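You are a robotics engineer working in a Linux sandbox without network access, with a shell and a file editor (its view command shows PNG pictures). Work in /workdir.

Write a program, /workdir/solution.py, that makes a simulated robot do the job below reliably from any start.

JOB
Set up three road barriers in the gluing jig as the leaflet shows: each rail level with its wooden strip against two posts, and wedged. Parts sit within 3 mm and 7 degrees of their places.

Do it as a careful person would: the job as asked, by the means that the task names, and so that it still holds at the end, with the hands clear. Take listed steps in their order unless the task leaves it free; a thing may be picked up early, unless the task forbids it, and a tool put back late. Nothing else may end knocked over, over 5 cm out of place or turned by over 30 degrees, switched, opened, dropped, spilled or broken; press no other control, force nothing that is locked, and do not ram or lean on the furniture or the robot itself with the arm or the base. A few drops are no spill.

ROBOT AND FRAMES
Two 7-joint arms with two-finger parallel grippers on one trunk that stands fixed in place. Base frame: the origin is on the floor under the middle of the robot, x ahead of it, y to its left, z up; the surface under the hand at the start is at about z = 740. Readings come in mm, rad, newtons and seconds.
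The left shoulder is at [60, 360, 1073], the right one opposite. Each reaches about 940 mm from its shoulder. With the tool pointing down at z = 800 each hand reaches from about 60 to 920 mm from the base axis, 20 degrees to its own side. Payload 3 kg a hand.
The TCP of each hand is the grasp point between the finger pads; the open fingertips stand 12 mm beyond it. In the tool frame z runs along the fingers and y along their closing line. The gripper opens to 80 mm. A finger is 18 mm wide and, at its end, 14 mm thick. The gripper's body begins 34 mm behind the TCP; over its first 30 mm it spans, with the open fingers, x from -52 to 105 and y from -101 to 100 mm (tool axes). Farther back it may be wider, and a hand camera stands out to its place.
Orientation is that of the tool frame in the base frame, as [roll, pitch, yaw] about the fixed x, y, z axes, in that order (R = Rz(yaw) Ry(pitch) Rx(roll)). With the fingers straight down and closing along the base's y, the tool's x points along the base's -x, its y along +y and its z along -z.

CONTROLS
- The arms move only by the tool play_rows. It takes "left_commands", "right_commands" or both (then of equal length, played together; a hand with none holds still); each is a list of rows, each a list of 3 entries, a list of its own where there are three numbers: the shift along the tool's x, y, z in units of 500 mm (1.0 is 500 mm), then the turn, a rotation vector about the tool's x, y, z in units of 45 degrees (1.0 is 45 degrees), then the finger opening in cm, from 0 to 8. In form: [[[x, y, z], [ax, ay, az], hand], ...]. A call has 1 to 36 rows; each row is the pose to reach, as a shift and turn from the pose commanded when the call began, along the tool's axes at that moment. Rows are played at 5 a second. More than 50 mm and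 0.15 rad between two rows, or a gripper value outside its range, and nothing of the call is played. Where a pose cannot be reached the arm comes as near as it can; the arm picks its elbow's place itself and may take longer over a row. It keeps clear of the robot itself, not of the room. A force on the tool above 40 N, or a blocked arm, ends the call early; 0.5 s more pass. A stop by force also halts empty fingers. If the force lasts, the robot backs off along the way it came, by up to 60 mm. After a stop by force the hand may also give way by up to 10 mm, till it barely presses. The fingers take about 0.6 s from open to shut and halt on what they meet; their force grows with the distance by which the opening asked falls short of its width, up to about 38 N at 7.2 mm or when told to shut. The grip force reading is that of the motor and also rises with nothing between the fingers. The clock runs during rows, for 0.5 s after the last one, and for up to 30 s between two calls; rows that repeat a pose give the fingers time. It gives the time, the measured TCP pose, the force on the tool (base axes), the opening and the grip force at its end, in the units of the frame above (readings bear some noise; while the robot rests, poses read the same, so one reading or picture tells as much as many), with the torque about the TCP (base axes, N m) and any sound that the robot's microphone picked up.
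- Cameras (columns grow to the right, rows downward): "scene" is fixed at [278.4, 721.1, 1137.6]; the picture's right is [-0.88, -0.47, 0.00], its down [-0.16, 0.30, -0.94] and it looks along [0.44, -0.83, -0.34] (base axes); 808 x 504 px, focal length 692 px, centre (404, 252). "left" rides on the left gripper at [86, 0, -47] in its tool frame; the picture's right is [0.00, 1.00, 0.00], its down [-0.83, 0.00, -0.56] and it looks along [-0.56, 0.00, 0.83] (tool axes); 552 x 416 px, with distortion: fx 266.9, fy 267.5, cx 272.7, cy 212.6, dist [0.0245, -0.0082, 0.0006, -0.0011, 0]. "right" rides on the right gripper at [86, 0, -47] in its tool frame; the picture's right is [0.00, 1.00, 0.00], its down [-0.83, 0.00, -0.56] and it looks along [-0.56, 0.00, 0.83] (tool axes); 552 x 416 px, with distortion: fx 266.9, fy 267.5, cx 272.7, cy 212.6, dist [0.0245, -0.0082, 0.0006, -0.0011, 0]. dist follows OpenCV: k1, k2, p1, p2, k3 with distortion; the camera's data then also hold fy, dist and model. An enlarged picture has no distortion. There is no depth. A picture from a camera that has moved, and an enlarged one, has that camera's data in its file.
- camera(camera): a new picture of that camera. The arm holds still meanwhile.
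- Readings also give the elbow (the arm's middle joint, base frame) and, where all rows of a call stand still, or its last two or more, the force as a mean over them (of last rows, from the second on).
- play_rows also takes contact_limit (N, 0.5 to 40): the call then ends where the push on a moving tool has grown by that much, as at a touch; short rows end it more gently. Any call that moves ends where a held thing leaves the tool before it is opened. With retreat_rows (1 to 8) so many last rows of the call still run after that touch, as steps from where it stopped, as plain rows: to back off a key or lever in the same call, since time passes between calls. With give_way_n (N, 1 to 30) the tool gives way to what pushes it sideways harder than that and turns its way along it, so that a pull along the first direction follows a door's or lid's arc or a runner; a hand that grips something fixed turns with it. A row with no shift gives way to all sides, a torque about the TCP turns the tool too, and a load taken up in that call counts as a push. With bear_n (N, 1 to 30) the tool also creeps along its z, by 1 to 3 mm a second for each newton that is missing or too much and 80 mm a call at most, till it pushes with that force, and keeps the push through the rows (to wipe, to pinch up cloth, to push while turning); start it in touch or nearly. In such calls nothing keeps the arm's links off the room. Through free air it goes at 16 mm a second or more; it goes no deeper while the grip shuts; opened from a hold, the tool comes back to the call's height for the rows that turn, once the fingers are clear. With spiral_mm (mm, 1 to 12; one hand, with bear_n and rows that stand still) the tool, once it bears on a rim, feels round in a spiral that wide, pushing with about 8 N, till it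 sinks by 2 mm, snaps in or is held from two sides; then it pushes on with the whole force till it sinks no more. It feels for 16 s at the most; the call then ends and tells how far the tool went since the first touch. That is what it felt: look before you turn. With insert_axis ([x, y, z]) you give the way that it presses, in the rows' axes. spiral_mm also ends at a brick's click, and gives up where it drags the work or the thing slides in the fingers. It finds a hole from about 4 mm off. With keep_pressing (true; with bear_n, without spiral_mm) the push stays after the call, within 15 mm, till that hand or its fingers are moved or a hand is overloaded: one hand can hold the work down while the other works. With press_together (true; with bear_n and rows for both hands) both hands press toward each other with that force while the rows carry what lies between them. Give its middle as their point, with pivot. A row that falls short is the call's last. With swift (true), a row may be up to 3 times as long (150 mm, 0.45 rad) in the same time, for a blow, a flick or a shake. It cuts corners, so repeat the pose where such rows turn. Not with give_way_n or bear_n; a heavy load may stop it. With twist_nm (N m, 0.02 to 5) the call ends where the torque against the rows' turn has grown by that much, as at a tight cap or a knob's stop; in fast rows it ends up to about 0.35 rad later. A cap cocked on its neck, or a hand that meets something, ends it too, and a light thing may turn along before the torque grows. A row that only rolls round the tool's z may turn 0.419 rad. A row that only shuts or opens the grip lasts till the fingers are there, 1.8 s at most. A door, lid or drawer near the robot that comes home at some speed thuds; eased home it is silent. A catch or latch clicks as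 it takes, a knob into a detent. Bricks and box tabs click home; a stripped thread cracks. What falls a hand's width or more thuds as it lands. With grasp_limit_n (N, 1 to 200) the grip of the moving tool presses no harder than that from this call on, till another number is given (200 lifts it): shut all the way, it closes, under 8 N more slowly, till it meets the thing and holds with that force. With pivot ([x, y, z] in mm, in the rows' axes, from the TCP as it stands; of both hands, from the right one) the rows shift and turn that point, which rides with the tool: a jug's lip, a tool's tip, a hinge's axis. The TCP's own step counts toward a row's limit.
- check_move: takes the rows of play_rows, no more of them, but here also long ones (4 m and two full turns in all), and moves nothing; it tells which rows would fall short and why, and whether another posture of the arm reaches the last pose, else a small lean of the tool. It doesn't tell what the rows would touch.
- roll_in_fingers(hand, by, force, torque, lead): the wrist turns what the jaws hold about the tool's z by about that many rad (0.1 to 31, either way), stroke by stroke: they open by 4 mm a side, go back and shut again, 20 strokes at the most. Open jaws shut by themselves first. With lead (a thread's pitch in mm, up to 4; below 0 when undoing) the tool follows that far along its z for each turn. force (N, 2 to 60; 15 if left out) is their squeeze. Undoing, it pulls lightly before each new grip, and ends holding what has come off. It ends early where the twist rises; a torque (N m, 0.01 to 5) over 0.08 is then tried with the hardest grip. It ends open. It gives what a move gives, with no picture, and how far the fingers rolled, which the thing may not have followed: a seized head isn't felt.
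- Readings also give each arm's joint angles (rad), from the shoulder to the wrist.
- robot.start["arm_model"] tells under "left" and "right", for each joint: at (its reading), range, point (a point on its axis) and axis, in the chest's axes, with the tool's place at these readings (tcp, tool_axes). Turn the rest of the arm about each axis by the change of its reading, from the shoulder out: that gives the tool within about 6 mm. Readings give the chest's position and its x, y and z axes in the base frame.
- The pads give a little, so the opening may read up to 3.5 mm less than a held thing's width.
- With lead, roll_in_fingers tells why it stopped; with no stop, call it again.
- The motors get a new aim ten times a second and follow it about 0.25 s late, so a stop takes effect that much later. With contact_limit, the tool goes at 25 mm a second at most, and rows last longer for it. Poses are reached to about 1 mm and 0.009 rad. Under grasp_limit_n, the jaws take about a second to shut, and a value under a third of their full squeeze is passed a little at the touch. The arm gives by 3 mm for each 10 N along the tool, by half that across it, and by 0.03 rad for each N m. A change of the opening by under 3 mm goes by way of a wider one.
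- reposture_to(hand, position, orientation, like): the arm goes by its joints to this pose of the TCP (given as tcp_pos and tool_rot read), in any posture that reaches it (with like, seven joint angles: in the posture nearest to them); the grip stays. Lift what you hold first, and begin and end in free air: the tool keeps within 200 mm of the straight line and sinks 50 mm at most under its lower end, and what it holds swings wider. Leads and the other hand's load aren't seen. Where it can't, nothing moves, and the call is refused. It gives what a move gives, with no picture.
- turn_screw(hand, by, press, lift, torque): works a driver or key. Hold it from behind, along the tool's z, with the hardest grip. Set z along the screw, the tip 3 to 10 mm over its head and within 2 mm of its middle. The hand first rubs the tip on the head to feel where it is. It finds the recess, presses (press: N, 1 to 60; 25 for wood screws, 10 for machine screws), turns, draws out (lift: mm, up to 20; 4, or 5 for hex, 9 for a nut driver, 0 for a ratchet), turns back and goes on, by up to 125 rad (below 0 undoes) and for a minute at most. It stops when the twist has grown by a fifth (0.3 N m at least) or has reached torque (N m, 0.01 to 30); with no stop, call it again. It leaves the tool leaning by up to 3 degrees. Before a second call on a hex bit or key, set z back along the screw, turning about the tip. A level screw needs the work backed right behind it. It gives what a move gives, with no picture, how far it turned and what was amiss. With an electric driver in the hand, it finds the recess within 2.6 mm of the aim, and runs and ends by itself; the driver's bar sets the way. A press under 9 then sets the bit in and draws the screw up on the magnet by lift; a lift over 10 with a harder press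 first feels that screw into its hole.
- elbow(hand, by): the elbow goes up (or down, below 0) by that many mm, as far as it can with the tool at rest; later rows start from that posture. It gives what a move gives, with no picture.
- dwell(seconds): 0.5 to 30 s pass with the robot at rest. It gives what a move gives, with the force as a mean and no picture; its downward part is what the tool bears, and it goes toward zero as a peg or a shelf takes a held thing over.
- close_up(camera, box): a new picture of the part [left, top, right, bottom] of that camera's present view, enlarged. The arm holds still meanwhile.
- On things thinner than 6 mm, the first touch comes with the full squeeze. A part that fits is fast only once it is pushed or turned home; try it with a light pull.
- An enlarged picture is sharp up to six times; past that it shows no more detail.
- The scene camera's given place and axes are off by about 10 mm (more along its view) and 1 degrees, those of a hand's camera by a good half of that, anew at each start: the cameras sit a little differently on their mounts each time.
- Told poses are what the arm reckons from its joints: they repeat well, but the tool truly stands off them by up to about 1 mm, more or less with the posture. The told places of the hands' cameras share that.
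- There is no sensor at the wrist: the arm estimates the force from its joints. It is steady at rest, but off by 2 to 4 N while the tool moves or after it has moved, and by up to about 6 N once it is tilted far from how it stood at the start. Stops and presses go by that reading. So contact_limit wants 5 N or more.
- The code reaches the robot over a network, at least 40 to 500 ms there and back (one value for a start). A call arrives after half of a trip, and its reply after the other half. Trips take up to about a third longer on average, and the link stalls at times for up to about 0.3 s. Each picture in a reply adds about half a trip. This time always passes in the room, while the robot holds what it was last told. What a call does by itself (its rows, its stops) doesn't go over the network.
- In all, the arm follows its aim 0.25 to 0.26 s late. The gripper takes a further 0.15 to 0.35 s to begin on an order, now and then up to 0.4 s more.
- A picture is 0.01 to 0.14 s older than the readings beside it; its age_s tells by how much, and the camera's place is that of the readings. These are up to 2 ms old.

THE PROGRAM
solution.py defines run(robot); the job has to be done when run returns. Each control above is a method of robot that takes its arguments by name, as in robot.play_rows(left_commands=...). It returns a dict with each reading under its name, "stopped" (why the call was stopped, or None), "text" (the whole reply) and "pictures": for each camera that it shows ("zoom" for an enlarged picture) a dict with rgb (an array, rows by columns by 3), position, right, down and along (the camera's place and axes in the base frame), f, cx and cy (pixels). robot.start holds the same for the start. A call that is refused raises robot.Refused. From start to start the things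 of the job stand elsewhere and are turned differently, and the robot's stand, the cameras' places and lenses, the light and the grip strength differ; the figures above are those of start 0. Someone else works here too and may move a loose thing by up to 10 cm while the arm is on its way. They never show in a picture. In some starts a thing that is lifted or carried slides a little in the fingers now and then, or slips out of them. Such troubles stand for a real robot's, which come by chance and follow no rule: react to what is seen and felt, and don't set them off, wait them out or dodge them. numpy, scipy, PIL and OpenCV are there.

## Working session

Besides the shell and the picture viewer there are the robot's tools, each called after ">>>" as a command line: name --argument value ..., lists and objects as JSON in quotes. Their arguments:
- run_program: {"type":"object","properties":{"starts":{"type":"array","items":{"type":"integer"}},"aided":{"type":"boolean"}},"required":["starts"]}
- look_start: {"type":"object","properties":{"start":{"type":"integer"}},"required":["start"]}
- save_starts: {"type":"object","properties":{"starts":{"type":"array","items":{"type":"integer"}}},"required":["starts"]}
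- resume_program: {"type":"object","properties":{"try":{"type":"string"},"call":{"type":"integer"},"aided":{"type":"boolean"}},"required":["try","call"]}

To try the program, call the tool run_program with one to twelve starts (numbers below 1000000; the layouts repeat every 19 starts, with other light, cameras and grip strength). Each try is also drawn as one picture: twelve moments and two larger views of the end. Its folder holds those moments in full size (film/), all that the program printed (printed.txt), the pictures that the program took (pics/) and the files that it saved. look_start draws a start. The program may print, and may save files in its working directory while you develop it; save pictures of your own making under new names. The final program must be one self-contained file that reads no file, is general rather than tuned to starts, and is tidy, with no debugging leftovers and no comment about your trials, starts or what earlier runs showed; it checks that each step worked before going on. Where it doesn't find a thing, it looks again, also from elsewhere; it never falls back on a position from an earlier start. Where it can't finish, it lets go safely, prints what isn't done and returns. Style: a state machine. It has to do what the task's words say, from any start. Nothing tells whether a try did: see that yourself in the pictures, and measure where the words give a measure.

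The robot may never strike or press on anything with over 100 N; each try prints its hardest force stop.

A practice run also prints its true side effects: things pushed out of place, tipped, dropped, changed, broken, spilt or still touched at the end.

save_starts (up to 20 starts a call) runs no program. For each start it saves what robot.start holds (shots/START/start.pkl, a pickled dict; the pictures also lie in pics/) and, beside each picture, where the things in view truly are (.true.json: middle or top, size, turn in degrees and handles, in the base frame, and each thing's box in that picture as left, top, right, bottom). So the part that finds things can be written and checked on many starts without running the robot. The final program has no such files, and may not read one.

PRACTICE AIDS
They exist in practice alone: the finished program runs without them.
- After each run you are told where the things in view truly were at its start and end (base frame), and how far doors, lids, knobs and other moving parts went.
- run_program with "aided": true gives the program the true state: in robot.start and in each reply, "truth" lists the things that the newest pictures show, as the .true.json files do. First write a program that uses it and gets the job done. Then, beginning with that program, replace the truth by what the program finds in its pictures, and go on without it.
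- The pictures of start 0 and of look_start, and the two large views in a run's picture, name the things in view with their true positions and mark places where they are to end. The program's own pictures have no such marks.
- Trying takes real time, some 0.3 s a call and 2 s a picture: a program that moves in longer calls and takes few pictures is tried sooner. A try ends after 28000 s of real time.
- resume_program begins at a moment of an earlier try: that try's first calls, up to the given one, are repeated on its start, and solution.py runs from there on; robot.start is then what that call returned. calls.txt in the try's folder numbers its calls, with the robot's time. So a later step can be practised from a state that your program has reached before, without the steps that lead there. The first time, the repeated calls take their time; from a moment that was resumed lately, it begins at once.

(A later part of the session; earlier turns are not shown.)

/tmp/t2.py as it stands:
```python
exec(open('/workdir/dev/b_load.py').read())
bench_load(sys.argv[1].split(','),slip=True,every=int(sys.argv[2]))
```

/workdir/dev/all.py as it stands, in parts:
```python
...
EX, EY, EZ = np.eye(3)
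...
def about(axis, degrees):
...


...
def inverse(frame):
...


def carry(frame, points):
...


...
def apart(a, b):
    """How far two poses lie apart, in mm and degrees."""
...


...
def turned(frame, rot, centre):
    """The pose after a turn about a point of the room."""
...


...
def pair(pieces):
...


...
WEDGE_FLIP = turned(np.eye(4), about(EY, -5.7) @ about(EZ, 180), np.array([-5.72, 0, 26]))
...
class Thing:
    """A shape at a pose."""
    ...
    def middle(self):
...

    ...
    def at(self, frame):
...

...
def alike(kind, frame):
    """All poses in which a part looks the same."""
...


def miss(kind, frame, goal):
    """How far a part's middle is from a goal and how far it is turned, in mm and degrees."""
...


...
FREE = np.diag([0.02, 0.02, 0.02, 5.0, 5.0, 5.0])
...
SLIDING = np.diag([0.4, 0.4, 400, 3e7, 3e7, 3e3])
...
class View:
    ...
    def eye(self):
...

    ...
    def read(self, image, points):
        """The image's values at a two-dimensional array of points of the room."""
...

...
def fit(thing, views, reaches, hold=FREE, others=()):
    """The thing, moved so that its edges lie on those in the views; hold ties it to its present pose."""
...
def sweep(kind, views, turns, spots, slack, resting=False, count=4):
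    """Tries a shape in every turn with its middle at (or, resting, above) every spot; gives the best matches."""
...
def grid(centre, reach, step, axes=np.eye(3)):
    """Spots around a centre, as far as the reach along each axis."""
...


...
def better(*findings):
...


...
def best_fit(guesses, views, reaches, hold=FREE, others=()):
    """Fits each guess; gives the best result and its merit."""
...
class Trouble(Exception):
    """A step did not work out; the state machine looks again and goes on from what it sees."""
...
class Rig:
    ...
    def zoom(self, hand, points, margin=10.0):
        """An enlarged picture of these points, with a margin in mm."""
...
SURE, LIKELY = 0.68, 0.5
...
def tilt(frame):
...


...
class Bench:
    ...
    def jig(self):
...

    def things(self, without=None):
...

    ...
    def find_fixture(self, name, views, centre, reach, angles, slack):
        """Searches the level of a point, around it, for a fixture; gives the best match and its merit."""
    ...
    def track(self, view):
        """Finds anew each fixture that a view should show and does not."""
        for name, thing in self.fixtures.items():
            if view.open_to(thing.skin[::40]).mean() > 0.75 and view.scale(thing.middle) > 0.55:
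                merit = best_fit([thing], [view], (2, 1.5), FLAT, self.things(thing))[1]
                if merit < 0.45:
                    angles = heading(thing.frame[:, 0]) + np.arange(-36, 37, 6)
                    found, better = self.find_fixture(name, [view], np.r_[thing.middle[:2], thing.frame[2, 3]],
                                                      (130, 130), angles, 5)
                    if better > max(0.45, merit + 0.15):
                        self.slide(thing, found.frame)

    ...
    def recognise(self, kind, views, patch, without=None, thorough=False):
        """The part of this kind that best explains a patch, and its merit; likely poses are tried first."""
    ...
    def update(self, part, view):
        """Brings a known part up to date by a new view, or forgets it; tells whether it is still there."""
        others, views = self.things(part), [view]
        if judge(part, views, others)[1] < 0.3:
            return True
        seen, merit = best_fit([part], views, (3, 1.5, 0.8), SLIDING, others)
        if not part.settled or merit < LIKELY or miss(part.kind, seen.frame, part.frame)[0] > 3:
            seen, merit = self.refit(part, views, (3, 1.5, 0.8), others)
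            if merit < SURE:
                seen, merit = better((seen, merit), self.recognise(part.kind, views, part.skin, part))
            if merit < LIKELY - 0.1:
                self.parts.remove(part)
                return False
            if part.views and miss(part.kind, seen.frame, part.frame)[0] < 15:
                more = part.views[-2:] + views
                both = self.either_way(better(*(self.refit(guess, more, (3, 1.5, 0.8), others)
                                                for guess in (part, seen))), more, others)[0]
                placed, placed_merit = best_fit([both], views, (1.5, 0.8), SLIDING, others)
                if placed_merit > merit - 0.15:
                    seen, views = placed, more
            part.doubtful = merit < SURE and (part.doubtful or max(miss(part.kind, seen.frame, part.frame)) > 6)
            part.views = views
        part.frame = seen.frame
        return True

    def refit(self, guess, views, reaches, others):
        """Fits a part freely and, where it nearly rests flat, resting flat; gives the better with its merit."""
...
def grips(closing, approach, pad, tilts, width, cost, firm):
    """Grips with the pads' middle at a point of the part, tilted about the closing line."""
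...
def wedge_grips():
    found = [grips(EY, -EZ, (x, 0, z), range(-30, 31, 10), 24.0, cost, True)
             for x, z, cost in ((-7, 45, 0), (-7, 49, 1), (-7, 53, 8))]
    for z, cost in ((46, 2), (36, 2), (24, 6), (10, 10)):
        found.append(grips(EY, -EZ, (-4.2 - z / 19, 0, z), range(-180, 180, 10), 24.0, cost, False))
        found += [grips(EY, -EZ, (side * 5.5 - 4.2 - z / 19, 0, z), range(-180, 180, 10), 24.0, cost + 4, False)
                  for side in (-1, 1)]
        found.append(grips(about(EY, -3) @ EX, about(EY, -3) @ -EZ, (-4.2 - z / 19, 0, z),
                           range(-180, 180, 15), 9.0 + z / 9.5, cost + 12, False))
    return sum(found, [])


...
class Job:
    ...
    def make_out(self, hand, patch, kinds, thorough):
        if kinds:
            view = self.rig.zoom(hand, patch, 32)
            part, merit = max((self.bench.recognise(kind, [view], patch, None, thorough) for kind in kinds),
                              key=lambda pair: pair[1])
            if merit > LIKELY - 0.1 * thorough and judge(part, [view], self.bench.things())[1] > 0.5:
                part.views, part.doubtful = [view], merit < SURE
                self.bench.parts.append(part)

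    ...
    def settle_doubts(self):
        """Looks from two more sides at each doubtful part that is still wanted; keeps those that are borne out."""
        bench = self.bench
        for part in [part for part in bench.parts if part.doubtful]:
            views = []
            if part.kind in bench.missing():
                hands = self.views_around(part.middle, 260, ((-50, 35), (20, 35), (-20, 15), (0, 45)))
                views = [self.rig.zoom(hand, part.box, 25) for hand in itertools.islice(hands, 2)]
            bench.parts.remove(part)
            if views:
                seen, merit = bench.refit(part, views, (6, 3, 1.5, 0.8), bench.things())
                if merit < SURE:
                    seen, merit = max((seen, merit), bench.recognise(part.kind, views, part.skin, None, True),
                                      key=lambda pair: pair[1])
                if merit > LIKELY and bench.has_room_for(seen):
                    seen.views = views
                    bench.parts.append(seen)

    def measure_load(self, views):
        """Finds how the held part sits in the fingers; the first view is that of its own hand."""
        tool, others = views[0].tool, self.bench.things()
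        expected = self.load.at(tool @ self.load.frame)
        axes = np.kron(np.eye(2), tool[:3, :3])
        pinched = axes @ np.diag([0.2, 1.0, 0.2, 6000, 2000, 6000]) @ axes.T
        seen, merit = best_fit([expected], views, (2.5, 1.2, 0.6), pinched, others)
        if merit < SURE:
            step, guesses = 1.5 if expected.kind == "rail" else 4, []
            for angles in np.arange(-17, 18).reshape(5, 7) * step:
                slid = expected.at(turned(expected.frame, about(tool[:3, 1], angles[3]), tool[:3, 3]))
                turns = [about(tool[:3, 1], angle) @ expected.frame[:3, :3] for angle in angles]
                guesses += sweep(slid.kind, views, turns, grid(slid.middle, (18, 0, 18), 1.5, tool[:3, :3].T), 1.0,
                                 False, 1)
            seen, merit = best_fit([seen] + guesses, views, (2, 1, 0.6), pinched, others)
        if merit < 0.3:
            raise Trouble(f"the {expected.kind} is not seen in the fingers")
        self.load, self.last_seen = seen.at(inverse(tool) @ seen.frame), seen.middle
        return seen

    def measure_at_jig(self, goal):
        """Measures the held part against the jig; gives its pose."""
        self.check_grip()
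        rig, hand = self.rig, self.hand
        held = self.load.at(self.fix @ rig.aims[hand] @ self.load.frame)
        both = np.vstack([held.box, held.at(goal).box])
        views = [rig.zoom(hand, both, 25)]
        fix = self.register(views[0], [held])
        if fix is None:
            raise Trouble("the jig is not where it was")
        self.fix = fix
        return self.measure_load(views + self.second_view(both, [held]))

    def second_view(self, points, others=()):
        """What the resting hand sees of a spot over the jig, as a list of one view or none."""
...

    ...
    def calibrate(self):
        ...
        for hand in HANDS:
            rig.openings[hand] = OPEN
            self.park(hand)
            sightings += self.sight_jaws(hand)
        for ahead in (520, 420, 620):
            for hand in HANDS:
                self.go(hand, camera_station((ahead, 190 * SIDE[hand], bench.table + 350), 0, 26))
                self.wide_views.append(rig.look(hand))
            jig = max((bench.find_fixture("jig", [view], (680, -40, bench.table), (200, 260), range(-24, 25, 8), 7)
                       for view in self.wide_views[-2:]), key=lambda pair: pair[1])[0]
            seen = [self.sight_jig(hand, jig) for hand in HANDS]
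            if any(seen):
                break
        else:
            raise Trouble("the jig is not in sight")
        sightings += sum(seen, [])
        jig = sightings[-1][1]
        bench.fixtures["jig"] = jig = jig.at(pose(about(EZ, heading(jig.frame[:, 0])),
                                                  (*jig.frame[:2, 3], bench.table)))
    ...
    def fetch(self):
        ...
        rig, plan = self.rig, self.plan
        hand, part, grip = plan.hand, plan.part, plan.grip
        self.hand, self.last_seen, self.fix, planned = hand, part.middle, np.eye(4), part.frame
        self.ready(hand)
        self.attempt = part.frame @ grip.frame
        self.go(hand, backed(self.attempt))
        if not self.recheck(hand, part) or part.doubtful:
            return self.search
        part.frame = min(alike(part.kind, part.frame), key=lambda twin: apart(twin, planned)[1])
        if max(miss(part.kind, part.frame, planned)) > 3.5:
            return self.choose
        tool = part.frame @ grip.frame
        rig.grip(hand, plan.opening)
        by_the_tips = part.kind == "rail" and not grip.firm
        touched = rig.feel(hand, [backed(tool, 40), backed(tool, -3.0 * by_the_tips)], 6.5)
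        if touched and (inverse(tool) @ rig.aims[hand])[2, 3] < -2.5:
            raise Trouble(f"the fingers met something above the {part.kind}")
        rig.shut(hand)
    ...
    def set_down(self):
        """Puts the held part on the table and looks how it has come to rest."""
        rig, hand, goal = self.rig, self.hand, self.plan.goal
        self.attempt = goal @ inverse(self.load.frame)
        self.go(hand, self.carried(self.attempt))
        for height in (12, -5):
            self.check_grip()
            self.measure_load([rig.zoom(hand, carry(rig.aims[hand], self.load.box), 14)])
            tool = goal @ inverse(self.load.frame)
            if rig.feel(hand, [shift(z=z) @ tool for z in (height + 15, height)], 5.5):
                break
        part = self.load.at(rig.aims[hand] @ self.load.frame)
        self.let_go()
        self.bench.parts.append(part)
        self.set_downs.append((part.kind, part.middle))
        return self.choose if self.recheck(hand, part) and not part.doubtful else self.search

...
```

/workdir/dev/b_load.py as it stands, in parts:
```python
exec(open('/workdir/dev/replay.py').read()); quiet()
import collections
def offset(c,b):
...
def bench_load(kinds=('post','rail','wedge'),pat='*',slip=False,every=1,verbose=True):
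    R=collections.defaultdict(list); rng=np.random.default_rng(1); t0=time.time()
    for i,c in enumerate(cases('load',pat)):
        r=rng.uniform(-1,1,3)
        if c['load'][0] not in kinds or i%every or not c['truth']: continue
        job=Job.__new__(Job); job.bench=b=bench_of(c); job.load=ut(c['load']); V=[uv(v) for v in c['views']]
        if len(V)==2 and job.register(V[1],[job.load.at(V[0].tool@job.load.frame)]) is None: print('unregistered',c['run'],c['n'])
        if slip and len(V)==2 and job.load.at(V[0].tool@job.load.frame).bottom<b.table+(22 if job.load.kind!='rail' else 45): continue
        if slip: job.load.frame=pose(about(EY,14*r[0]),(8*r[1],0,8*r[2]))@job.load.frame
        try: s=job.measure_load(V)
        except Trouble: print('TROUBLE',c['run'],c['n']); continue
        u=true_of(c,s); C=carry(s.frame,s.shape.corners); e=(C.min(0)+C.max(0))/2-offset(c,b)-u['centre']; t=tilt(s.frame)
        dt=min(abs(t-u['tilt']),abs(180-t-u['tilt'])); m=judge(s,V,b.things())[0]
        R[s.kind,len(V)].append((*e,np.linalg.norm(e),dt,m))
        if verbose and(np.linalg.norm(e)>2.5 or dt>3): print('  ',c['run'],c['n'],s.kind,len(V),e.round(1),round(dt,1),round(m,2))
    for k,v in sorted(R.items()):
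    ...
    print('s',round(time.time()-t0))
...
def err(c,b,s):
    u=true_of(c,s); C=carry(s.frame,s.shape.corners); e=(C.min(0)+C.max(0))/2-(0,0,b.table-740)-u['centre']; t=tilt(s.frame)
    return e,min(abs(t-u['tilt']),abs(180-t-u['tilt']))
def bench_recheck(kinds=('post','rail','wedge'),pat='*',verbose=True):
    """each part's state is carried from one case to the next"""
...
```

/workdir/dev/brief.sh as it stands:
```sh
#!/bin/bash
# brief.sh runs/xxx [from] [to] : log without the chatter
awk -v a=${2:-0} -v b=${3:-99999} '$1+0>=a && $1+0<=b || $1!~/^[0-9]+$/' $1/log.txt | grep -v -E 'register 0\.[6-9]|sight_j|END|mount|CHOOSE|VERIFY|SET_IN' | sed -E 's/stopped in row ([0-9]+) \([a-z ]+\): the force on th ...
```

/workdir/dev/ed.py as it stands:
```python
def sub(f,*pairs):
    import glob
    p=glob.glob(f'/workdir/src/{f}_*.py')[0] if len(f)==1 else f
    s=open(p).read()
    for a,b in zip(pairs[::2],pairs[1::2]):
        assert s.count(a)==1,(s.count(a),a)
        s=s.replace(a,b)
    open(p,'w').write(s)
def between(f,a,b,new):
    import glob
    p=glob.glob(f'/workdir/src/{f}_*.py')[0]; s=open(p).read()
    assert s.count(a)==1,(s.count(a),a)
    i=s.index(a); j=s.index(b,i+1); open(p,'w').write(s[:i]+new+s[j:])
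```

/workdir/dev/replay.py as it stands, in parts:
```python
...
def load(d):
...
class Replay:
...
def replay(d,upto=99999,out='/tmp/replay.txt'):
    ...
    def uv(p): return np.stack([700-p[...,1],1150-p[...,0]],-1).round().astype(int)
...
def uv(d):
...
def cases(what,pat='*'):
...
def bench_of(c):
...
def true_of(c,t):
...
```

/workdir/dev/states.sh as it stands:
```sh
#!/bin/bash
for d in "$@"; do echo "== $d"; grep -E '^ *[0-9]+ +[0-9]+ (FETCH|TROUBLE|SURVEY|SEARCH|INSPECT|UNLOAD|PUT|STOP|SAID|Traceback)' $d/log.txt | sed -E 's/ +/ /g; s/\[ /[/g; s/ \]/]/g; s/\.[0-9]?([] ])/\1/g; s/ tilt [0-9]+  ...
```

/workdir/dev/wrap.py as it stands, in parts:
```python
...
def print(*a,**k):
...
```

View /tmp/m.png

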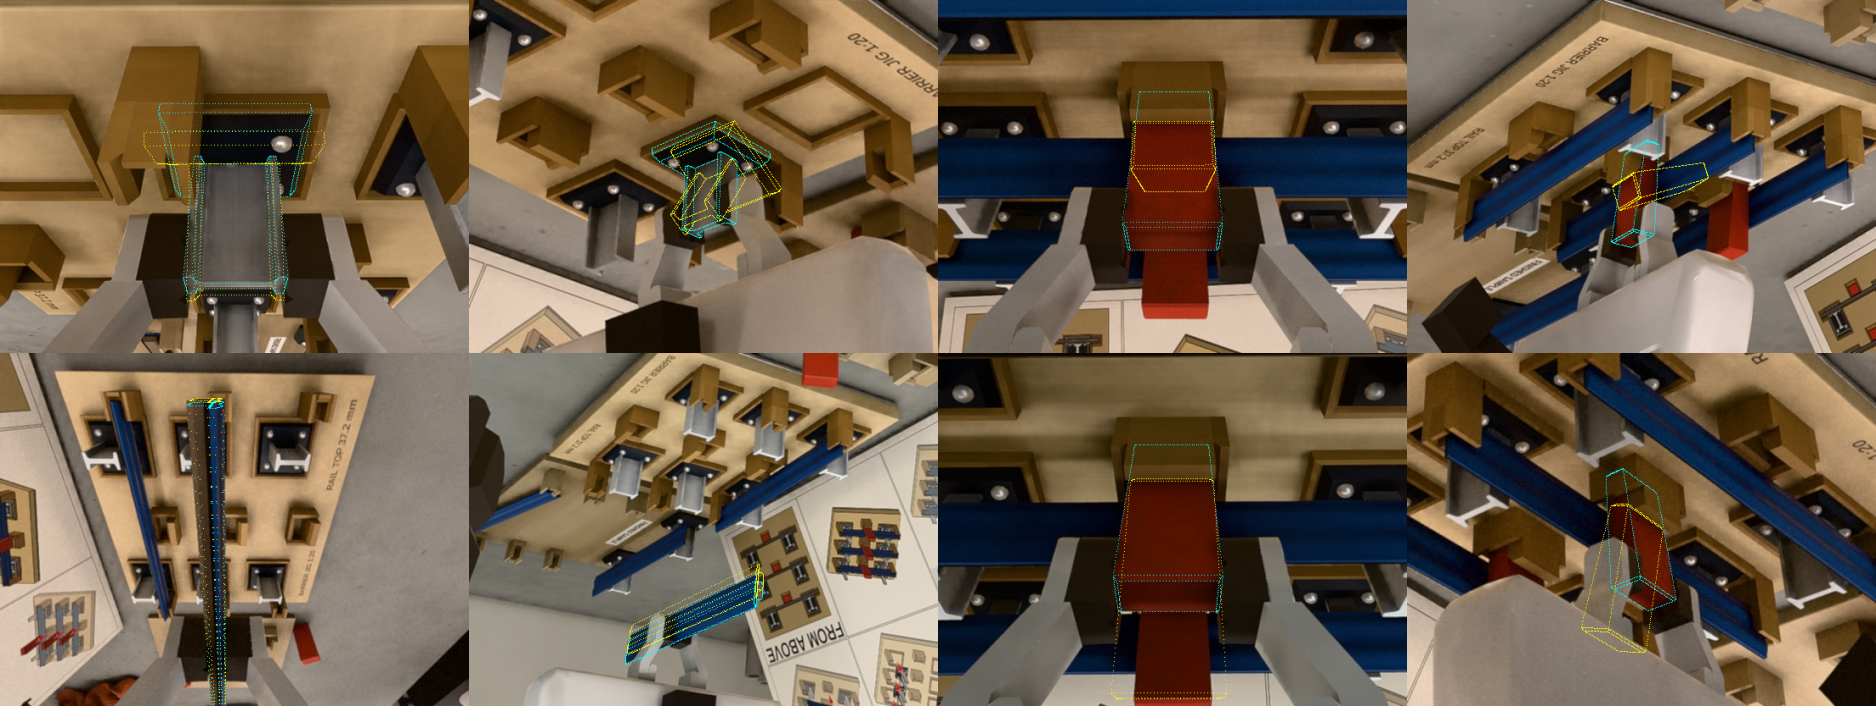

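```bash
cd /workdir; export OMP_NUM_THREADS=1; cat > /tmp/e2.py <<'EOF'
exec(open('/workdir/dev/ed.py').read())
between('h','    def measure_load(self','    def measure_at_jig','''    def measure_load(self, views):
        """Finds how the held part sits in the fingers; the first view is that of its own hand."""
        tool, others = views[0].tool, self.bench.things()
        expected = self.load.at(tool @ self.load.frame)
        axes = np.kron(np.eye(2), tool[:3, :3])
        pinched = axes @ np.diag([0.2, 1.0, 0.2, 6000, 2000, 6000]) @ axes.T

        def tried(guess, reaches):
            thing, merit = best_fit([guess], views, reaches, pinched, others)
            return thing, merit - 0.002 * sum(miss(thing.kind, thing.frame, expected.frame))

        seen, merit = tried(expected, (2.5, 1.2, 0.6))
        if merit < 0.8 or max(miss(seen.kind, seen.frame, expected.frame)) > 2.5:
            step, guesses = 1.2 if expected.kind == "rail" else 3, [seen, fit(expected, views, (8, 6, 4), pinched, others)]
            for angles in np.arange(-17, 18).reshape(7, 5) * step:
                slid = expected.at(turned(expected.frame, about(tool[:3, 1], angles[2]), tool[:3, 3]))
                turns = [about(tool[:3, 1], angle) @ expected.frame[:3, :3] for angle in angles]
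                spots = grid(slid.middle, (18, 0, 18), 1.5, tool[:3, :3].T)
                guesses += sweep(slid.kind, views, turns, spots, 1.0, False, 1)
            seen, merit = better(*(tried(guess, (2, 1, 0.6)) for guess in guesses))
        if merit < 0.3:
            raise Trouble(f"the {expected.kind} is not seen in the fingers")
        self.load, self.last_seen = seen.at(inverse(tool) @ seen.frame), seen.middle
        return seen

''')
sub('/workdir/dev/b_load.py',"        if slip: job.load.frame=","        if slip and len(V)==2 and job.load.at(V[0].tool@job.load.frame).bottom<b.table+(22 if job.load.kind!='rail' else 45): continue\n        if slip: job.load.frame=")
EOF
python3 /tmp/e2.py; python3 /tmp/t2.py post,wedge 1 > /tmp/o1.txt & python3 /tmp/t2.py rail 1 > /tmp/o2.txt; wait; cat /tmp/o1.txt /tmp/o2.txt
```

```text
   015_0 441 wedge 2 [ 3.1 -0.   0.4] 5.3 0.76
   015_0 521 wedge 1 [ 1.2  2.9 -1.4] 2.1 0.84
   015_0 523 wedge 1 [ 0.4  2.3 -1. ] 5.2 0.9
   015_0 542 wedge 1 [-3.2 -1.2  4.2] 5.5 0.83
   015_0 544 wedge 1 [0.9 0.4 0.8] 3.1 0.85
   015_0 562 wedge 1 [ 1.   3.6 -1.2] 2.3 0.84
   015_0 564 wedge 1 [ 1.2  2.9 -1.6] 2.3 0.84
   015_0 590 wedge 1 [-1.8  0.7  1.7] 0.3 0.95
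   015_3 524 wedge 1 [-1.3 -0.1 -0.1] 8.4 0.86
   015_3 526 wedge 1 [-1.9  1.2 -1.1] 4.8 0.91
('post', 1) 4 bias [ 0.2   0.11 -0.17] d med 0.75 p90 0.80 bad 0 tilt p90 1.4 merit min 0.80 med 0.81
('post', 2) 40 bias [-0.07 -0.06  0.35] d med 0.67 p90 1.19 bad 0 tilt p90 1.1 merit min 0.74 med 0.81
('wedge', 1) 14 bias [-0.11  0.53  0.13] d med 2.33 p90 3.80 bad 9 tilt p90 5.4 merit min 0.83 med 0.91
('wedge', 2) 26 bias [ 0.1  -0.1   0.19] d med 0.70 p90 1.85 bad 1 tilt p90 1.2 merit min 0.76 med 0.89
s 70
unregistered 015_0 304
   015_3 364 rail 1 [-2.2  1.5  0.7] 0.3 0.9
   015_4 340 rail 2 [-0.8  3.1  1.1] 1.5 0.81
   015_4 351 rail 1 [-0.3  0.6 -1.6] 3.4 0.82
   015_4 417 rail 1 [-9.6  0.9  9.3] 0.3 0.81
('rail', 1) 7 bias [-0.35 -0.42 -0.66] d med 1.73 p90 6.98 bad 3 tilt p90 1.6 merit min 0.81 med 0.82
('rail', 2) 33 bias [-0.11  0.24  0.47] d med 1.01 p90 2.26 bad 1 tilt p90 0.9 merit min 0.76 med 0.86
s 64
```

```bash
cd /workdir; export OMP_NUM_THREADS=1; cat > /tmp/t4.py <<'EOF'
exec(open('/workdir/dev/b_load.py').read())
if len(sys.argv)>2: Thing.settled=property(lambda s:False)
bench_recheck(sys.argv[1].split(','))
EOF
python3 /tmp/t4.py post,wedge > /tmp/o1.txt & python3 /tmp/t4.py post,wedge never > /tmp/o2.txt; wait; cat /tmp/o1.txt /tmp/o2.txt
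```

```text
   015_0 485 wedge True  2 [ 2.6 -1.8  0. ] tilt 0 0.0 0.92
   015_0 529 wedge True  1 [1.4 1.1 2. ] tilt 90 6.0 0.87
   015_0 550 wedge True  1 [-0.5 -0.8  2. ] tilt 90 6.0 0.79
   015_0 570 wedge True  1 [1.5 2.  2. ] tilt 90 6.0 0.82
   015_3 76 post True  2 [ 4.9 -0.6 -3.9] tilt 11 0.3 0.87
   015_3 77 post True  2 [ 1.6  0.4 -3.2] tilt 0 0.4 0.84
   015_3 79 post True  2 [ 2.3 -0.1 -2.1] tilt 0 0.4 0.89
   015_3 80 post True  2 [ 2.5  0.2 -2.2] tilt 1 0.6 0.83
   015_3 85 post True  1 [-0.6  3.  -0.4] tilt 0 0.0 0.76
   015_3 143 post True  2 [ 2.3  0.2 -2.2] tilt 1 0.6 0.82
   015_3 166 post True  2 [ 3.6 -0.7 -3.9] tilt 11 0.3 0.86
   015_3 167 post True  2 [-2.1 -4.3 -1.8] tilt 13 3.5 0.81
   015_3 223 post True  2 [-1.6 -4.  -1.8] tilt 13 3.5 0.77
   015_3 247 post True  2 [ 4.6 -1.5 -3.9] tilt 11 0.3 0.74
   015_4 82 post False  1 [-5.3 26.7  0.4] tilt 104 76.5 0.16
   015_4 188 post True  2 [-1.3 -5.   1.1] tilt 15 0.6 0.77
   015_4 212 post True  2 [-3.  -0.7  0.3] tilt 11 0.2 0.9
('post', False) 20 bias [ 1.51 -0.16 -0.4 ] d med 2.21 p90 5.12 bad 6 merit min 0.80 med 0.87
('post', True) 26 bias [ 0.26  0.32 -0.4 ] d med 1.30 p90 3.92 bad 6 merit min 0.74 med 0.84
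('wedge', False) 23 bias [ 1.14 -0.1   0.  ] d med 1.60 p90 2.69 bad 1 merit min 0.83 med 0.91
('wedge', True) 36 bias [ 0.36 -0.3   1.35] d med 2.04 p90 2.41 bad 3 merit min 0.79 med 0.92
s 24
   015_0 485 wedge True  3 [ 2.6 -1.8  0. ] tilt 0 0.0 0.92
   015_0 529 wedge True  1 [1.4 1.1 2. ] tilt 90 6.0 0.87
   015_0 550 wedge True  1 [-0.5 -0.8  2. ] tilt 90 6.0 0.79
   015_0 570 wedge True  1 [1.5 2.  2. ] tilt 90 6.0 0.82
   015_3 76 post True  2 [ 4.9 -0.6 -3.9] tilt 11 0.3 0.87
   015_3 77 post True  2 [ 1.6  0.4 -3.2] tilt 0 0.4 0.84
   015_3 79 post True  2 [ 2.3 -0.1 -2.1] tilt 0 0.4 0.89
   015_3 80 post True  2 [ 2.5  0.2 -2.2] tilt 1 0.6 0.83
   015_3 85 post True  1 [-0.6  3.  -0.4] tilt 0 0.0 0.76
   015_3 143 post True  3 [ 2.3  0.3 -2.1] tilt 1 0.6 0.83
   015_3 166 post True  3 [ 3.6 -1.1 -2.6] tilt 10 0.5 0.88
   015_3 167 post True  2 [-2.1 -4.3 -1.8] tilt 13 3.5 0.81
   015_3 223 post True  3 [-1.8 -4.1 -2.9] tilt 16 1.4 0.87
   015_3 247 post True  3 [ 3.9 -0.9 -2.7] tilt 10 0.8 0.84
   015_4 82 post False  1 [-5.3 26.7  0.4] tilt 104 76.5 0.16
   015_4 188 post True  2 [-1.3 -5.   1.1] tilt 15 0.6 0.77
   015_4 212 post True  3 [-3.  -0.6 -0.4] tilt 11 0.2 0.86
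('post', False) 20 bias [ 1.51 -0.16 -0.4 ] d med 2.21 p90 4.61 bad 6 merit min 0.80 med 0.87
('post', True) 26 bias [ 0.26  0.35 -0.4 ] d med 1.19 p90 3.99 bad 6 merit min 0.76 med 0.85
('wedge', False) 23 bias [ 1.3 -0.1  0. ] d med 1.62 p90 2.69 bad 1 merit min 0.83 med 0.91
('wedge', True) 36 bias [ 0.3  -0.47  1.98] d med 2.17 p90 2.43 bad 3 merit min 0.79 med 0.91
s 35
```

```bash
cd /workdir; export OMP_NUM_THREADS=1; cat > /tmp/t5.py <<'EOF'
exec(open('/workdir/dev/b_load.py').read())
for c in cases('recheck','015_start[34]'):
    b=bench_of(c); p=b.things()[c['index']]
    if p.kind!='post': continue
    v=uv(c['views'][0]); o=b.things(p)
    s,m=best_fit([p],[v],(3,1.5,.8,.6),FREE,o); r,m2=b.refit(p,[v],(3,1.5,.8),o); u=true_of(c,s)
    print(c['run'],c['n'],v.hand,'table %.1f'%b.table,'dist %.0f'%np.linalg.norm(v.eye-p.middle),u['centre'],u['tilt'],'prior',(p.middle-u['centre']).round(1),'free',(s.middle-u['centre']).round(1),'%.2f'%m,'refit',(r.middle-u['centre']).round(1),'%.2f'%m2,'bottom %.1f'%(s.bottom-b.table))
EOF
python3 /tmp/t5.py
```

```text
015_3 76 left table 741.1 dist 325 [514.0, 212.0, 763.0] 11 prior [2.9 0.5 0.5] free [ 1.3 -1.1  0.2] 0.88 refit [ 1.3 -1.1  0.3] 0.79 bottom -1.0
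015_3 77 left table 741.1 dist 352 [483.0, 293.0, 759.0] 0 prior [2.5 0.3 0.7] free [ 1.2 -0.8  0.1] 0.85 refit [ 1.2 -1.   0.7] 0.86 bottom -0.8
015_3 78 left table 741.1 dist 417 [727.0, 189.0, 767.0] 0 prior [1.7 0.5 0.7] free [ 1.6 -0.1  0.2] 0.90 refit [ 1.3 -0.1  0.7] 0.95 bottom 7.3
015_3 79 left table 741.1 dist 367 [640.0, 203.0, 767.0] 0 prior [1.9 0.5 0.7] free [ 1.3 -0.4  0.4] 0.91 refit [ 1.2 -0.4  0.7] 0.93 bottom 7.5
015_3 80 left table 741.1 dist 427 [629.0, 362.0, 759.0] 0 prior [ 2.4 -0.2  0.7] free [ 1.8 -0.5 -0.1] 0.84 refit [ 1.4 -1.   0.7] 0.86 bottom -1.1
015_3 85 right table 741.1 dist 159 [483.0, 293.0, 759.0] 0 prior [ 1.4  0.2 -2.1] free [ 2.9 -1.3  1.8] 0.45 refit [ 2.9 -1.2  0.7] 0.44 bottom -0.8
015_3 87 right table 741.1 dist 159 [483.0, 293.0, 759.0] 0 prior [-0.6  2.9  0.7] free [-0.1  2.   2.3] 0.86 refit [-0.7  2.8  0.7] 0.81 bottom 1.4
015_3 120 left table 741.1 dist 155 [727.0, 189.0, 767.0] 0 prior [ 1.2 -0.1  0.7] free [1.2 0.4 0.3] 0.88 refit [1.2 0.4 0.7] 0.87 bottom 7.3
015_3 143 left table 741.1 dist 155 [629.0, 362.0, 759.0] 0 prior [ 2.3  0.1 -1.1] free [1.8 1.  0.3] 0.89 refit [1.8 1.2 0.7] 0.89 bottom -0.7
015_3 166 left table 741.1 dist 281 [514.0, 212.0, 763.0] 11 prior [ 1.7 -0.6 -1.6] free [ 0.5 -1.4  0.4] 0.91 refit [ 0.5 -1.4  0.4] 0.83 bottom -0.7
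015_3 167 left table 741.1 dist 402 [747.0, 332.0, 763.0] 17 prior [ 1.9 -0.6  1.4] free [ 0.7 -0.9  0.3] 0.89 refit [ 0.6 -1.   0.4] 0.81 bottom -1.2
015_3 168 left table 741.1 dist 297 [640.0, 203.0, 767.0] 0 prior [ 2.1 -0.1 -1. ] free [ 0.7 -0.8 -0.4] 0.78 refit [ 0.3 -1.   0.7] 0.78 bottom 6.7
015_3 174 left table 741.1 dist 154 [640.0, 203.0, 767.0] 0 prior [ 0.9 -0.6 -1. ] free [ 0.7 -0.2 -0.2] 0.92 refit [0.7 0.3 0.7] 0.90 bottom 6.8
015_3 197 left table 741.1 dist 155 [632.0, 249.0, 767.0] 0 prior [ 1.6 -9.9  3.9] free [ 0.9 -7.6  4.1] 0.21 refit [ 1.  -7.4  4.9] 0.12 bottom 6.9
015_3 199 left table 741.1 dist 155 [632.0, 249.0, 767.0] 0 prior [1.  0.7 0.7] free [ 1.2  0.4 -0.2] 0.88 refit [1.3 0.7 0.7] 0.87 bottom 6.9
015_3 223 left table 741.1 dist 155 [747.0, 332.0, 763.0] 17 prior [-0.  -1.6  1.2] free [ 1.1 -0.7  0.5] 0.88 refit [ 1.1 -0.7  0.5] 0.80 bottom -0.8
015_3 247 left table 741.1 dist 155 [514.0, 212.0, 763.0] 11 prior [ 0.8 -1.  -0.5] free [ 0.4 -0.2  0.7] 0.92 refit [ 0.4 -0.2  0.7] 0.84 bottom -0.7
015_4 78 left table 740.4 dist 458 [763.0, 208.0, 763.0] 11 prior [0.7 0.7 1.3] free [1.5 1.  1.3] 0.87 refit [1.5 1.  1.3] 0.79 bottom 0.6
015_4 79 left table 740.4 dist 344 [570.0, 203.0, 767.0] 0 prior [0.5 0.4 0. ] free [0.4 0.6 0.7] 0.87 refit [0.7 0.8 0. ] 0.90 bottom 8.4
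015_4 80 left table 740.4 dist 377 [640.0, 203.0, 767.0] 0 prior [0.5 0.4 0. ] free [0.8 0.9 0.4] 0.89 refit [1.1 1.  0. ] 0.91 bottom 8.2
015_4 81 left table 740.4 dist 486 [699.0, 389.0, 759.0] 0 prior [1.1 0.8 0. ] free [0.7 0.8 1.8] 0.90 refit [2.2 2.1 0. ] 0.86 bottom 1.5
015_4 82 left table 740.4 dist 500 [699.0, 389.0, 759.0] 0 prior [-1.  24.1 -3.3] free [-2.6 22.7 -1.5] 0.24 refit [-3.  22.4 -1.2] 0.15 bottom 0.9
015_4 89 right table 740.4 dist 155 [456.0, 138.0, 759.0] 0 prior [0.4 0.6 0. ] free [-0.1  0.6  0.7] 0.90 refit [0.3 0.8 0. ] 0.92 bottom 0.6
015_4 113 left table 740.4 dist 164 [699.0, 389.0, 759.0] 0 prior [0.1 0.1 2.5] free [ 0.6 -0.2  0.9] 0.90 refit [ 1.1 -0.5  0. ] 0.91 bottom 0.7
015_4 141 right table 740.4 dist 151 [570.0, 203.0, 767.0] 0 prior [0.7 0.8 0. ] free [0.2 0.5 0.7] 0.89 refit [0.3 0.9 0. ] 0.90 bottom 8.5
015_4 165 left table 740.4 dist 160 [640.0, 203.0, 767.0] 0 prior [1. 1. 0.] free [-0.  -0.2  0.6] 0.86 refit [-0.  -0.7  0. ] 0.88 bottom 8.5
015_4 188 left table 740.4 dist 159 [724.0, 325.0, 765.0] 16 prior [-0.3  0.3  1.7] free [-0.5 -0.7  0.9] 0.90 refit [-0.5 -0.7  0.9] 0.82 bottom 1.0
015_4 212 left table 740.4 dist 157 [763.0, 208.0, 763.0] 11 prior [0.6 0.7 2.1] free [ 0.1 -0.8  2. ] 0.91 refit [ 0.1 -0.8  2. ] 0.83 bottom 1.2
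```

```bash
cd /workdir; export OMP_NUM_THREADS=1; cat > /tmp/e3.py <<'EOF'
exec(open('/workdir/dev/ed.py').read())
sub('f','''        seen, merit = best_fit([part], views, (3, 1.5, 0.8), SLIDING, others)
        if not part.settled or merit < LIKELY''','''        seen, merit = best_fit([part], views, (3, 1.5, 0.8), SLIDING, others)
        one_view_will_do = part.kind == "post"
        if one_view_will_do or not part.settled or merit < LIKELY''',
'''            if part.views and miss(''','''            if part.views and not one_view_will_do and miss(''',
'''                    found, better = self.find_fixture(name, [view], np.r_[thing.middle[:2], thing.frame[2, 3]],
                                                      (130, 130), angles, 5)
                    if better > max(0.45, merit + 0.15):''','''                    centre = np.r_[thing.middle[:2], thing.frame[2, 3]]
                    found, new_merit = self.find_fixture(name, [view], centre, (130, 130), angles, 5)
                    if new_merit > max(0.45, merit + 0.15):''')
sub('g','''    found = [grips(EY, -EZ, (x, 0, z), range(-30, 31, 10), 24.0, cost, True)
             for x, z, cost in ((-7, 45, 0), (-7, 49, 1), (-7, 53, 8))]
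''','''    tilts = [0] + [side * angle for angle in (10, 20, 30, 42, 48, 54, 60) for side in (-1, 1)]
    found = [grips(EY, -EZ, (-7, 0, z), tilts, 24.0, cost, True) for z, cost in ((45, 0), (49, 1), (53, 8))]
    found += [grips(EY, -EZ, (x, 0, z), tilts[7:], 24.0, 4, True) for x in (-10.5, -3.5) for z in (46, 50)]
''')
sub('h','''            part, merit = max((self.bench.recognise(kind, [view], patch, None, thorough) for kind in kinds),
                              key=lambda pair: pair[1])
''','''            part, merit = better(*(self.bench.recognise(kind, [view], patch, None, thorough) for kind in kinds))
''','''                    seen, merit = max((seen, merit), bench.recognise(part.kind, views, part.skin, None, True),
                                      key=lambda pair: pair[1])
''','''                    seen, merit = better((seen, merit), bench.recognise(part.kind, views, part.skin, None, True))
''','''            jig = max((bench.find_fixture("jig", [view], (680, -40, bench.table), (200, 260), range(-24, 25, 8), 7)
                       for view in self.wide_views[-2:]), key=lambda pair: pair[1])[0]
''','''            jig = better(*(bench.find_fixture("jig", [view], (680, -40, bench.table), (200, 260), range(-24, 25, 8), 7)
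                           for view in self.wide_views[-2:]))[0]
''','''        part.frame = min(alike(part.kind, part.frame), key=lambda twin: apart(twin, planned)[1])
''','''        twins = alike(part.kind, part.frame)
        if part.kind == "wedge" and tilt(planned) > 30:
            twins.append(part.frame @ WEDGE_FLIP)
        part.frame = min(twins, key=lambda twin: apart(twin, planned)[1])
''','''            self.measure_load([rig.zoom(hand, carry(rig.aims[hand], self.load.box), 14)])
''','''            box = carry(rig.aims[hand], self.load.box)
            self.measure_load([rig.zoom(hand, box, 14)] + self.second_view(np.vstack([box, self.bench.jig.box])))
''','''            step, guesses = 1.2 if expected.kind == "rail" else 3, [seen, fit(expected, views, (8, 6, 4), pinched, others)]
            for angles in np.arange(-17, 18).reshape(7, 5) * step:
''','''            guesses = [seen, fit(expected, views, (8, 6, 4), pinched, others)]
            for angles in np.arange(-17, 18).reshape(7, 5) * (1.2 if expected.kind == "rail" else 3):
''')
sub('/workdir/dev/b_load.py',"e=(C.min(0)+C.max(0))/2-(0,0,b.table-740)-u['centre']","e=s.middle-u['centre']","e=(C.min(0)+C.max(0))/2-offset(c,b)-u['centre']","e=s.middle-offset(c,b)-u['centre']")
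EOF
python3 /tmp/e3.py; dev/states.sh runs/015_start3 | tail -22; dev/brief.sh runs/015_start3 455 535 | cut -c1-170
```

```text
343 INSPECT
351 right rail [457 -322 744] tilt 90 yaw -144 d 1 cost 41 open 35 place 8 HANDOVER
392 INSPECT
399 right wedge [462 179 767] d 2 cost 3 open 38 place 9
401 right wedge [460 182 767] d 1 cost 3 open 38 place 9
424 left wedge [678 111 772] d 1 cost 7 open 38 place 10
428 left wedge [675 110 773] tilt 5 yaw 13 d 2 cost 4 open 38 lean 5 place 10
431 left wedge [677 111 773] d 1 cost 7 open 38 place 10
456 left wedge [787 133 745] tilt 84 yaw -162 d 1 cost 53 open 38 lean 6 place None
474 right wedge [439 20 745] tilt 84 yaw -210 d 1 cost 77 open 38 lean 24 place None
479 left wedge [438 22 748] tilt 90 yaw -30 d 3 cost 43 open 38 place None
483 right wedge [438 20 745] tilt 84 yaw -208 d 1 cost 77 open 38 lean 24 place None
487 left wedge [438 22 748] tilt 90 yaw -30 d 3 cost 43 open 38 place None
491 right wedge [438 20 745] tilt 84 yaw -210 d 1 cost 77 open 38 lean 24 place None
495 left wedge [438 22 748] tilt 90 yaw -30 d 3 cost 43 open 38 place None
499 right wedge [438 20 745] tilt 84 yaw -210 d 1 cost 77 open 38 lean 24 place None
503 left wedge [438 22 748] tilt 90 yaw -30 d 3 cost 43 open 38 place None
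507 left wedge [438 19 746] tilt 95 yaw -30 d 2 cost 67 open 38 lean 5 place None
512 right wedge [438 20 745] tilt 84 yaw -210 d 1 cost 77 open 38 lean 24 place None
532 right wedge [440 20 767] d 2 cost 4 open 38 place 11
555 INSPECT
563 UNLOAD
456 687 verify 0.92 wedge [636.1 -65.8 783.7] tilt 0.3 yaw -4.1 | true d 1.3 tilt 0 yaw -4.0 moved 1.2 0.3
456 690 FETCH left wedge [787.6 133.1 745.3] tilt 84.0 yaw -162.4 | true d 1.0 tilt 84 yaw 198.0 cost 53 grip [3. 0. 36.] w24 open 38 lean 6 place None goal [417. 33. 749
458 693 recheck 0.81 wedge [788.7 133.1 745.3] tilt 84.0 yaw -162.5 | true d 1.2 tilt 84 yaw 198.0 moved 0.5 0.1
458 693 recheck True 0.81 wedge [788.7 133.1 745.3] tilt 84.0 yaw -162.5 | true d 1.2 tilt 84 yaw 198.0
460 695 feel left False short [0.6 -0.1 0.9] F [-0.3 -0.2 2.3] w 37.6
462 697 shut left -> 23.2 F [0.3 0.6 0.5] grip 30.5
463 699 feel left False short [-0. 0.3 0.] F [0.5 1.5 0.1] w 23.2
464 700 SET_DOWN
466 703 measure_load 0.89 wedge [440.1 19.6 844.1] tilt 84.6 yaw -210.0 | true d 1.2 tilt 84 yaw 150.0 moved 0.4 0.6
467 705 feel left False short [0.4 -0.3 0.] F [0.8 0.1 0.7] w 23.2
468 706 measure_load 0.89 wedge [440.1 19.9 757.4] tilt 84.5 yaw -210.0 | true d 1.2 tilt 84 yaw 150.0 moved 0.2 0.2
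469 707 feel left TOUCH3 short [0.2 0.5 4.6] F [0.5 1.5 1.] w 23.2
471 709 feel left False short [-0.2 0.2 -0.6] F [0.7 0.5 -2.2] w 31.2
474 711 recheck True 0.79 wedge [439.7 20.4 745.3] tilt 84.0 yaw -210.0 | true d 1.0 tilt 84 yaw 150.0
474 714 FETCH right wedge [439.7 20.4 745.3] tilt 84.0 yaw -210.0 | true d 1.0 tilt 84 yaw 150.0 cost 77 grip [2. 0. 38.] w24 open 38 lean 24 place None goal [440. 27. 74
477 719 untwist left q [-0.6 -0.7 0. 2.7 0.2 1.1 -1.6] off 0.3 0.3
479 722 recheck 0.94 wedge [438.9 22.3 748.] tilt 90.0 yaw -30.5 | true d 3.3 tilt 84 yaw 150.0 moved 0.0 0.0
479 722 recheck True 0.94 wedge [438.9 22.3 748.] tilt 90.0 yaw -30.5 | true d 3.3 tilt 84 yaw 150.0
479 733 FETCH left wedge [438.9 22.3 748.] tilt 90.0 yaw -30.5 | true d 3.3 tilt 84 yaw 150.0 cost 43 grip [-16. 0. 46.] w24 open 38 lean 0 place None goal [417. 33. 741.
483 742 recheck 0.66 wedge [438.2 20.1 745.3] tilt 84.0 yaw -208.8 | true d 1.2 tilt 84 yaw 150.0 moved 1.4 0.0
483 742 recheck True 0.66 wedge [438.2 20.1 745.3] tilt 84.0 yaw -208.8 | true d 1.2 tilt 84 yaw 150.0
483 746 FETCH right wedge [438.2 20.1 745.3] tilt 84.0 yaw -208.8 | true d 1.2 tilt 84 yaw 150.0 cost 77 grip [2. 0. 38.] w24 open 38 lean 24 place None goal [440. 27. 74
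487 753 recheck 0.94 wedge [438.8 22.4 748.] tilt 90.0 yaw -30.5 | true d 3.4 tilt 84 yaw 150.0 moved 0.0 0.0
487 753 recheck True 0.94 wedge [438.8 22.4 748.] tilt 90.0 yaw -30.5 | true d 3.4 tilt 84 yaw 150.0
487 765 FETCH left wedge [438.8 22.4 748.] tilt 90.0 yaw -30.5 | true d 3.4 tilt 84 yaw 150.0 cost 43 grip [-16. 0. 46.] w24 open 38 lean 0 place None goal [417. 33. 741.
491 776 recheck 0.76 wedge [438.1 20.2 745.3] tilt 84.0 yaw -210.0 | true d 1.2 tilt 84 yaw 150.0 moved 0.1 0.0
491 776 recheck True 0.76 wedge [438.1 20.2 745.3] tilt 84.0 yaw -210.0 | true d 1.2 tilt 84 yaw 150.0
491 779 FETCH right wedge [438.1 20.2 745.3] tilt 84.0 yaw -210.0 | true d 1.2 tilt 84 yaw 150.0 cost 77 grip [2. 0. 38.] w24 open 38 lean 24 place None goal [440. 27. 74
495 786 recheck 0.94 wedge [438.9 22.5 748.] tilt 90.0 yaw -30.5 | true d 3.4 tilt 84 yaw 150.0 moved 0.1 0.0
495 786 recheck True 0.94 wedge [438.9 22.5 748.] tilt 90.0 yaw -30.5 | true d 3.4 tilt 84 yaw 150.0
495 795 FETCH left wedge [438.9 22.5 748.] tilt 90.0 yaw -30.5 | true d 3.4 tilt 84 yaw 150.0 cost 43 grip [-16. 0. 46.] w24 open 38 lean 0 place None goal [417. 33. 741.
499 804 recheck 0.77 wedge [438.4 20. 745.3] tilt 84.0 yaw -210.0 | true d 1.2 tilt 84 yaw 150.0 moved 0.2 0.0
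499 804 recheck True 0.77 wedge [438.4 20. 745.3] tilt 84.0 yaw -210.0 | true d 1.2 tilt 84 yaw 150.0
499 807 FETCH right wedge [438.4 20. 745.3] tilt 84.0 yaw -210.0 | true d 1.2 tilt 84 yaw 150.0 cost 77 grip [2. 0. 38.] w24 open 38 lean 24 place None goal [440. 27. 741
503 815 recheck 0.94 wedge [438.5 22.7 748.] tilt 90.0 yaw -30.5 | true d 3.5 tilt 84 yaw 150.0 moved 0.2 0.0
503 815 recheck True 0.94 wedge [438.5 22.7 748.] tilt 90.0 yaw -30.5 | true d 3.5 tilt 84 yaw 150.0
503 823 FETCH left wedge [438.5 22.7 748.] tilt 90.0 yaw -30.5 | true d 3.5 tilt 84 yaw 150.0 cost 43 grip [-16. 0. 46.] w24 open 38 lean 0 place None goal [417. 33. 741.
507 832 recheck 0.61 wedge [437.8 20.3 748.] tilt 90.0 yaw -30.0 | true d 3.3 tilt 84 yaw 150.0 moved 0.4 0.0
507 832 recheck True 0.87 wedge [438.8 19.6 746.7] tilt 95.3 yaw -30.2 | true d 2.2 tilt 84 yaw 150.0
507 837 FETCH left wedge [438.8 19.6 746.7] tilt 95.3 yaw -30.2 | true d 2.2 tilt 84 yaw 150.0 cost 67 grip [-14. 0. 10.] w24 open 38 lean 5 place None goal [417. 33. 741
512 846 recheck 0.75 wedge [438.5 20. 745.3] tilt 84.0 yaw -210.0 | true d 1.2 tilt 84 yaw 150.0 moved 0.0 0.0
512 846 recheck True 0.75 wedge [438.5 20. 745.3] tilt 84.0 yaw -210.0 | true d 1.2 tilt 84 yaw 150.0
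512 851 FETCH right wedge [438.5 20. 745.3] tilt 84.0 yaw -210.0 | true d 1.2 tilt 84 yaw 150.0 cost 77 grip [2. 0. 38.] w24 open 38 lean 24 place None goal [440. 27. 741
516 859 recheck 0.27 wedge [438.2 20. 745.3] tilt 84.0 yaw -210.0 | true d 1.3 tilt 84 yaw 150.0 moved 0.2 0.0
516 859 recheck True 0.87 wedge [438.4 22.9 745.3] tilt 84.0 yaw -210.5 | true d 2.0 tilt 84 yaw 150.0
518 861 feel right False short [0.3 -0. 0.3] F [-0.6 0. 1.7] w 37.6
520 864 shut right -> 23.2 F [-0.1 -0.4 1.9] grip 30.3
521 865 feel right False short [-0.1 -0.1 0.] F [0.2 0.9 -0.4] w 23.2
522 866 SET_DOWN
524 870 measure_load 1.00 wedge [439.8 20.6 865.9] tilt 0.3 yaw 90.0 | true d 1.6 tilt 0 yaw 90.0 moved 0.6 0.0
525 872 feel right False short [-0.7 -0.3 0.2] F [-1.4 1.9 -2.8] w 23.2
526 873 measure_load 0.95 wedge [439.2 20. 779.8] tilt 0.3 yaw 89.9 | true d 2.2 tilt 0 yaw 90.0 moved 0.2 0.0
527 874 feel right TOUCH3 short [0.5 0.2 3.7] F [-0.5 2.5 -1.4] w 23.2
529 876 feel right False short [-0.3 -0.6 -0.2] F [-0.4 1.2 -2.5] w 31.2
532 878 recheck True 0.87 wedge [440. 20.3 767.1] tilt 0.0 yaw 90.0 | true d 2.5 tilt 0 yaw 90.0
532 878 FETCH right wedge [440. 20.3 767.1] tilt 0.0 yaw 90.0 | true d 2.5 tilt 0 yaw 90.0 cost 4 grip [-7. 0. 52.] w24 open 38 lean 0 place 11 goal [580. -61. 758.]
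534 880 recheck 0.94 wedge [440.2 20. 766.1] tilt 0.4 yaw 89.8 | true d 2.0 tilt 0 yaw 90.0 moved 0.0 0.0
534 880 recheck True 0.94 wedge [440.2 20. 766.1] tilt 0.4 yaw 89.8 | true d 2.0 tilt 0 yaw 90.0
```

```bash
cd /workdir; grep -h -E 'STOP|SAID' runs/01[1-5]*/log.txt | sed -E 's/^ *[0-9]+ +[0-9]+ //; s/[0-9]+(\.[0-9]+)?/N/g' | sort | uniq -c | sort -rn | head; dev/brief.sh runs/015_start4 379 388 | cut -c1-190; python3 - <<'EOF'
exec(open('/workdir/dev/replay.py').read())
s,calls=load('runs/015_start4')
import re
seen=set()
for n,k,o in calls:
    if o.get('stopped'):
        t=re.sub(r'[0-9.]+','N',o['stopped'])
        if t not in seen: seen.add(t); print(o['stopped'])
EOF
```

```text
     11 SAID right hand out of reach, approached as far as the arm can: row N (row N: the arm would meet the other arm; short by N mm and N rad)
      6 STOP stopped in row N (right hand): the arm was blocked (forearm on something outside); the commanded pose is now t
      4 STOP stopped in row N (right hand): the held thing left the tool; the commanded pose is now the measured one
      3 STOP stopped in row N (left hand): the held thing left the tool; the commanded pose is now the measured one
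      2 STOP stopped in row N (right hand): the arm was blocked; the commanded pose is now the measured one
      1 SAID right hand out of reach, approached as far as the arm can: row N (row N: joint N at its end (N is at the shoulder); short by N mm and N rad)
379 622 recheck 0.91 rail [448.6 74.2 743.7] tilt 90.0 yaw -30.8 | true d 1.5 tilt 90 yaw -31.0 moved 0.2 0.0
379 622 recheck True 0.91 rail [448.6 74.2 743.7] tilt 90.0 yaw -30.8 | true d 1.5 tilt 90 yaw -31.0
381 625 feel right False short [0.4 -0.8 -0.5] F [1. -0.6 0.1] w 35.0
383 627 shut right -> 19.8 F [0.5 -0.2 0.7] grip 34.5
384 629 STOP stopped in row 3 (right hand): the held thing left the tool; the commanded pose is now the measured one
384 629 feel right stopped in row 3 (right hand): the held thing left the tool; short [-0.1 -0.9 -0.3] F [0.9 0. -1.1] w 0.0
384 629 TROUBLE the rail did not come free
384 629 RECOVER
386 630 feel right False short [-0.7 -1. -0.3] F [1.2 -0.5 -1.3] w 7.9
387 632 feel right False short [0.3 -0.8 -0.3] F [0.5 -0.2 -0.2] w 7.9
388 633 TAKE_STOCK
stopped in row 3 (left hand): the force on the tool changed by as much as was asked; the commanded pose now lies on the row's line, as far along as the tool got
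stopped in row 3 (right hand): the force on the tool changed by as much as was asked; the commanded pose now lies on the row's line, as far along as the tool got
stopped in row 3 (right hand): the held thing left the tool; the commanded pose is now the measured one
```

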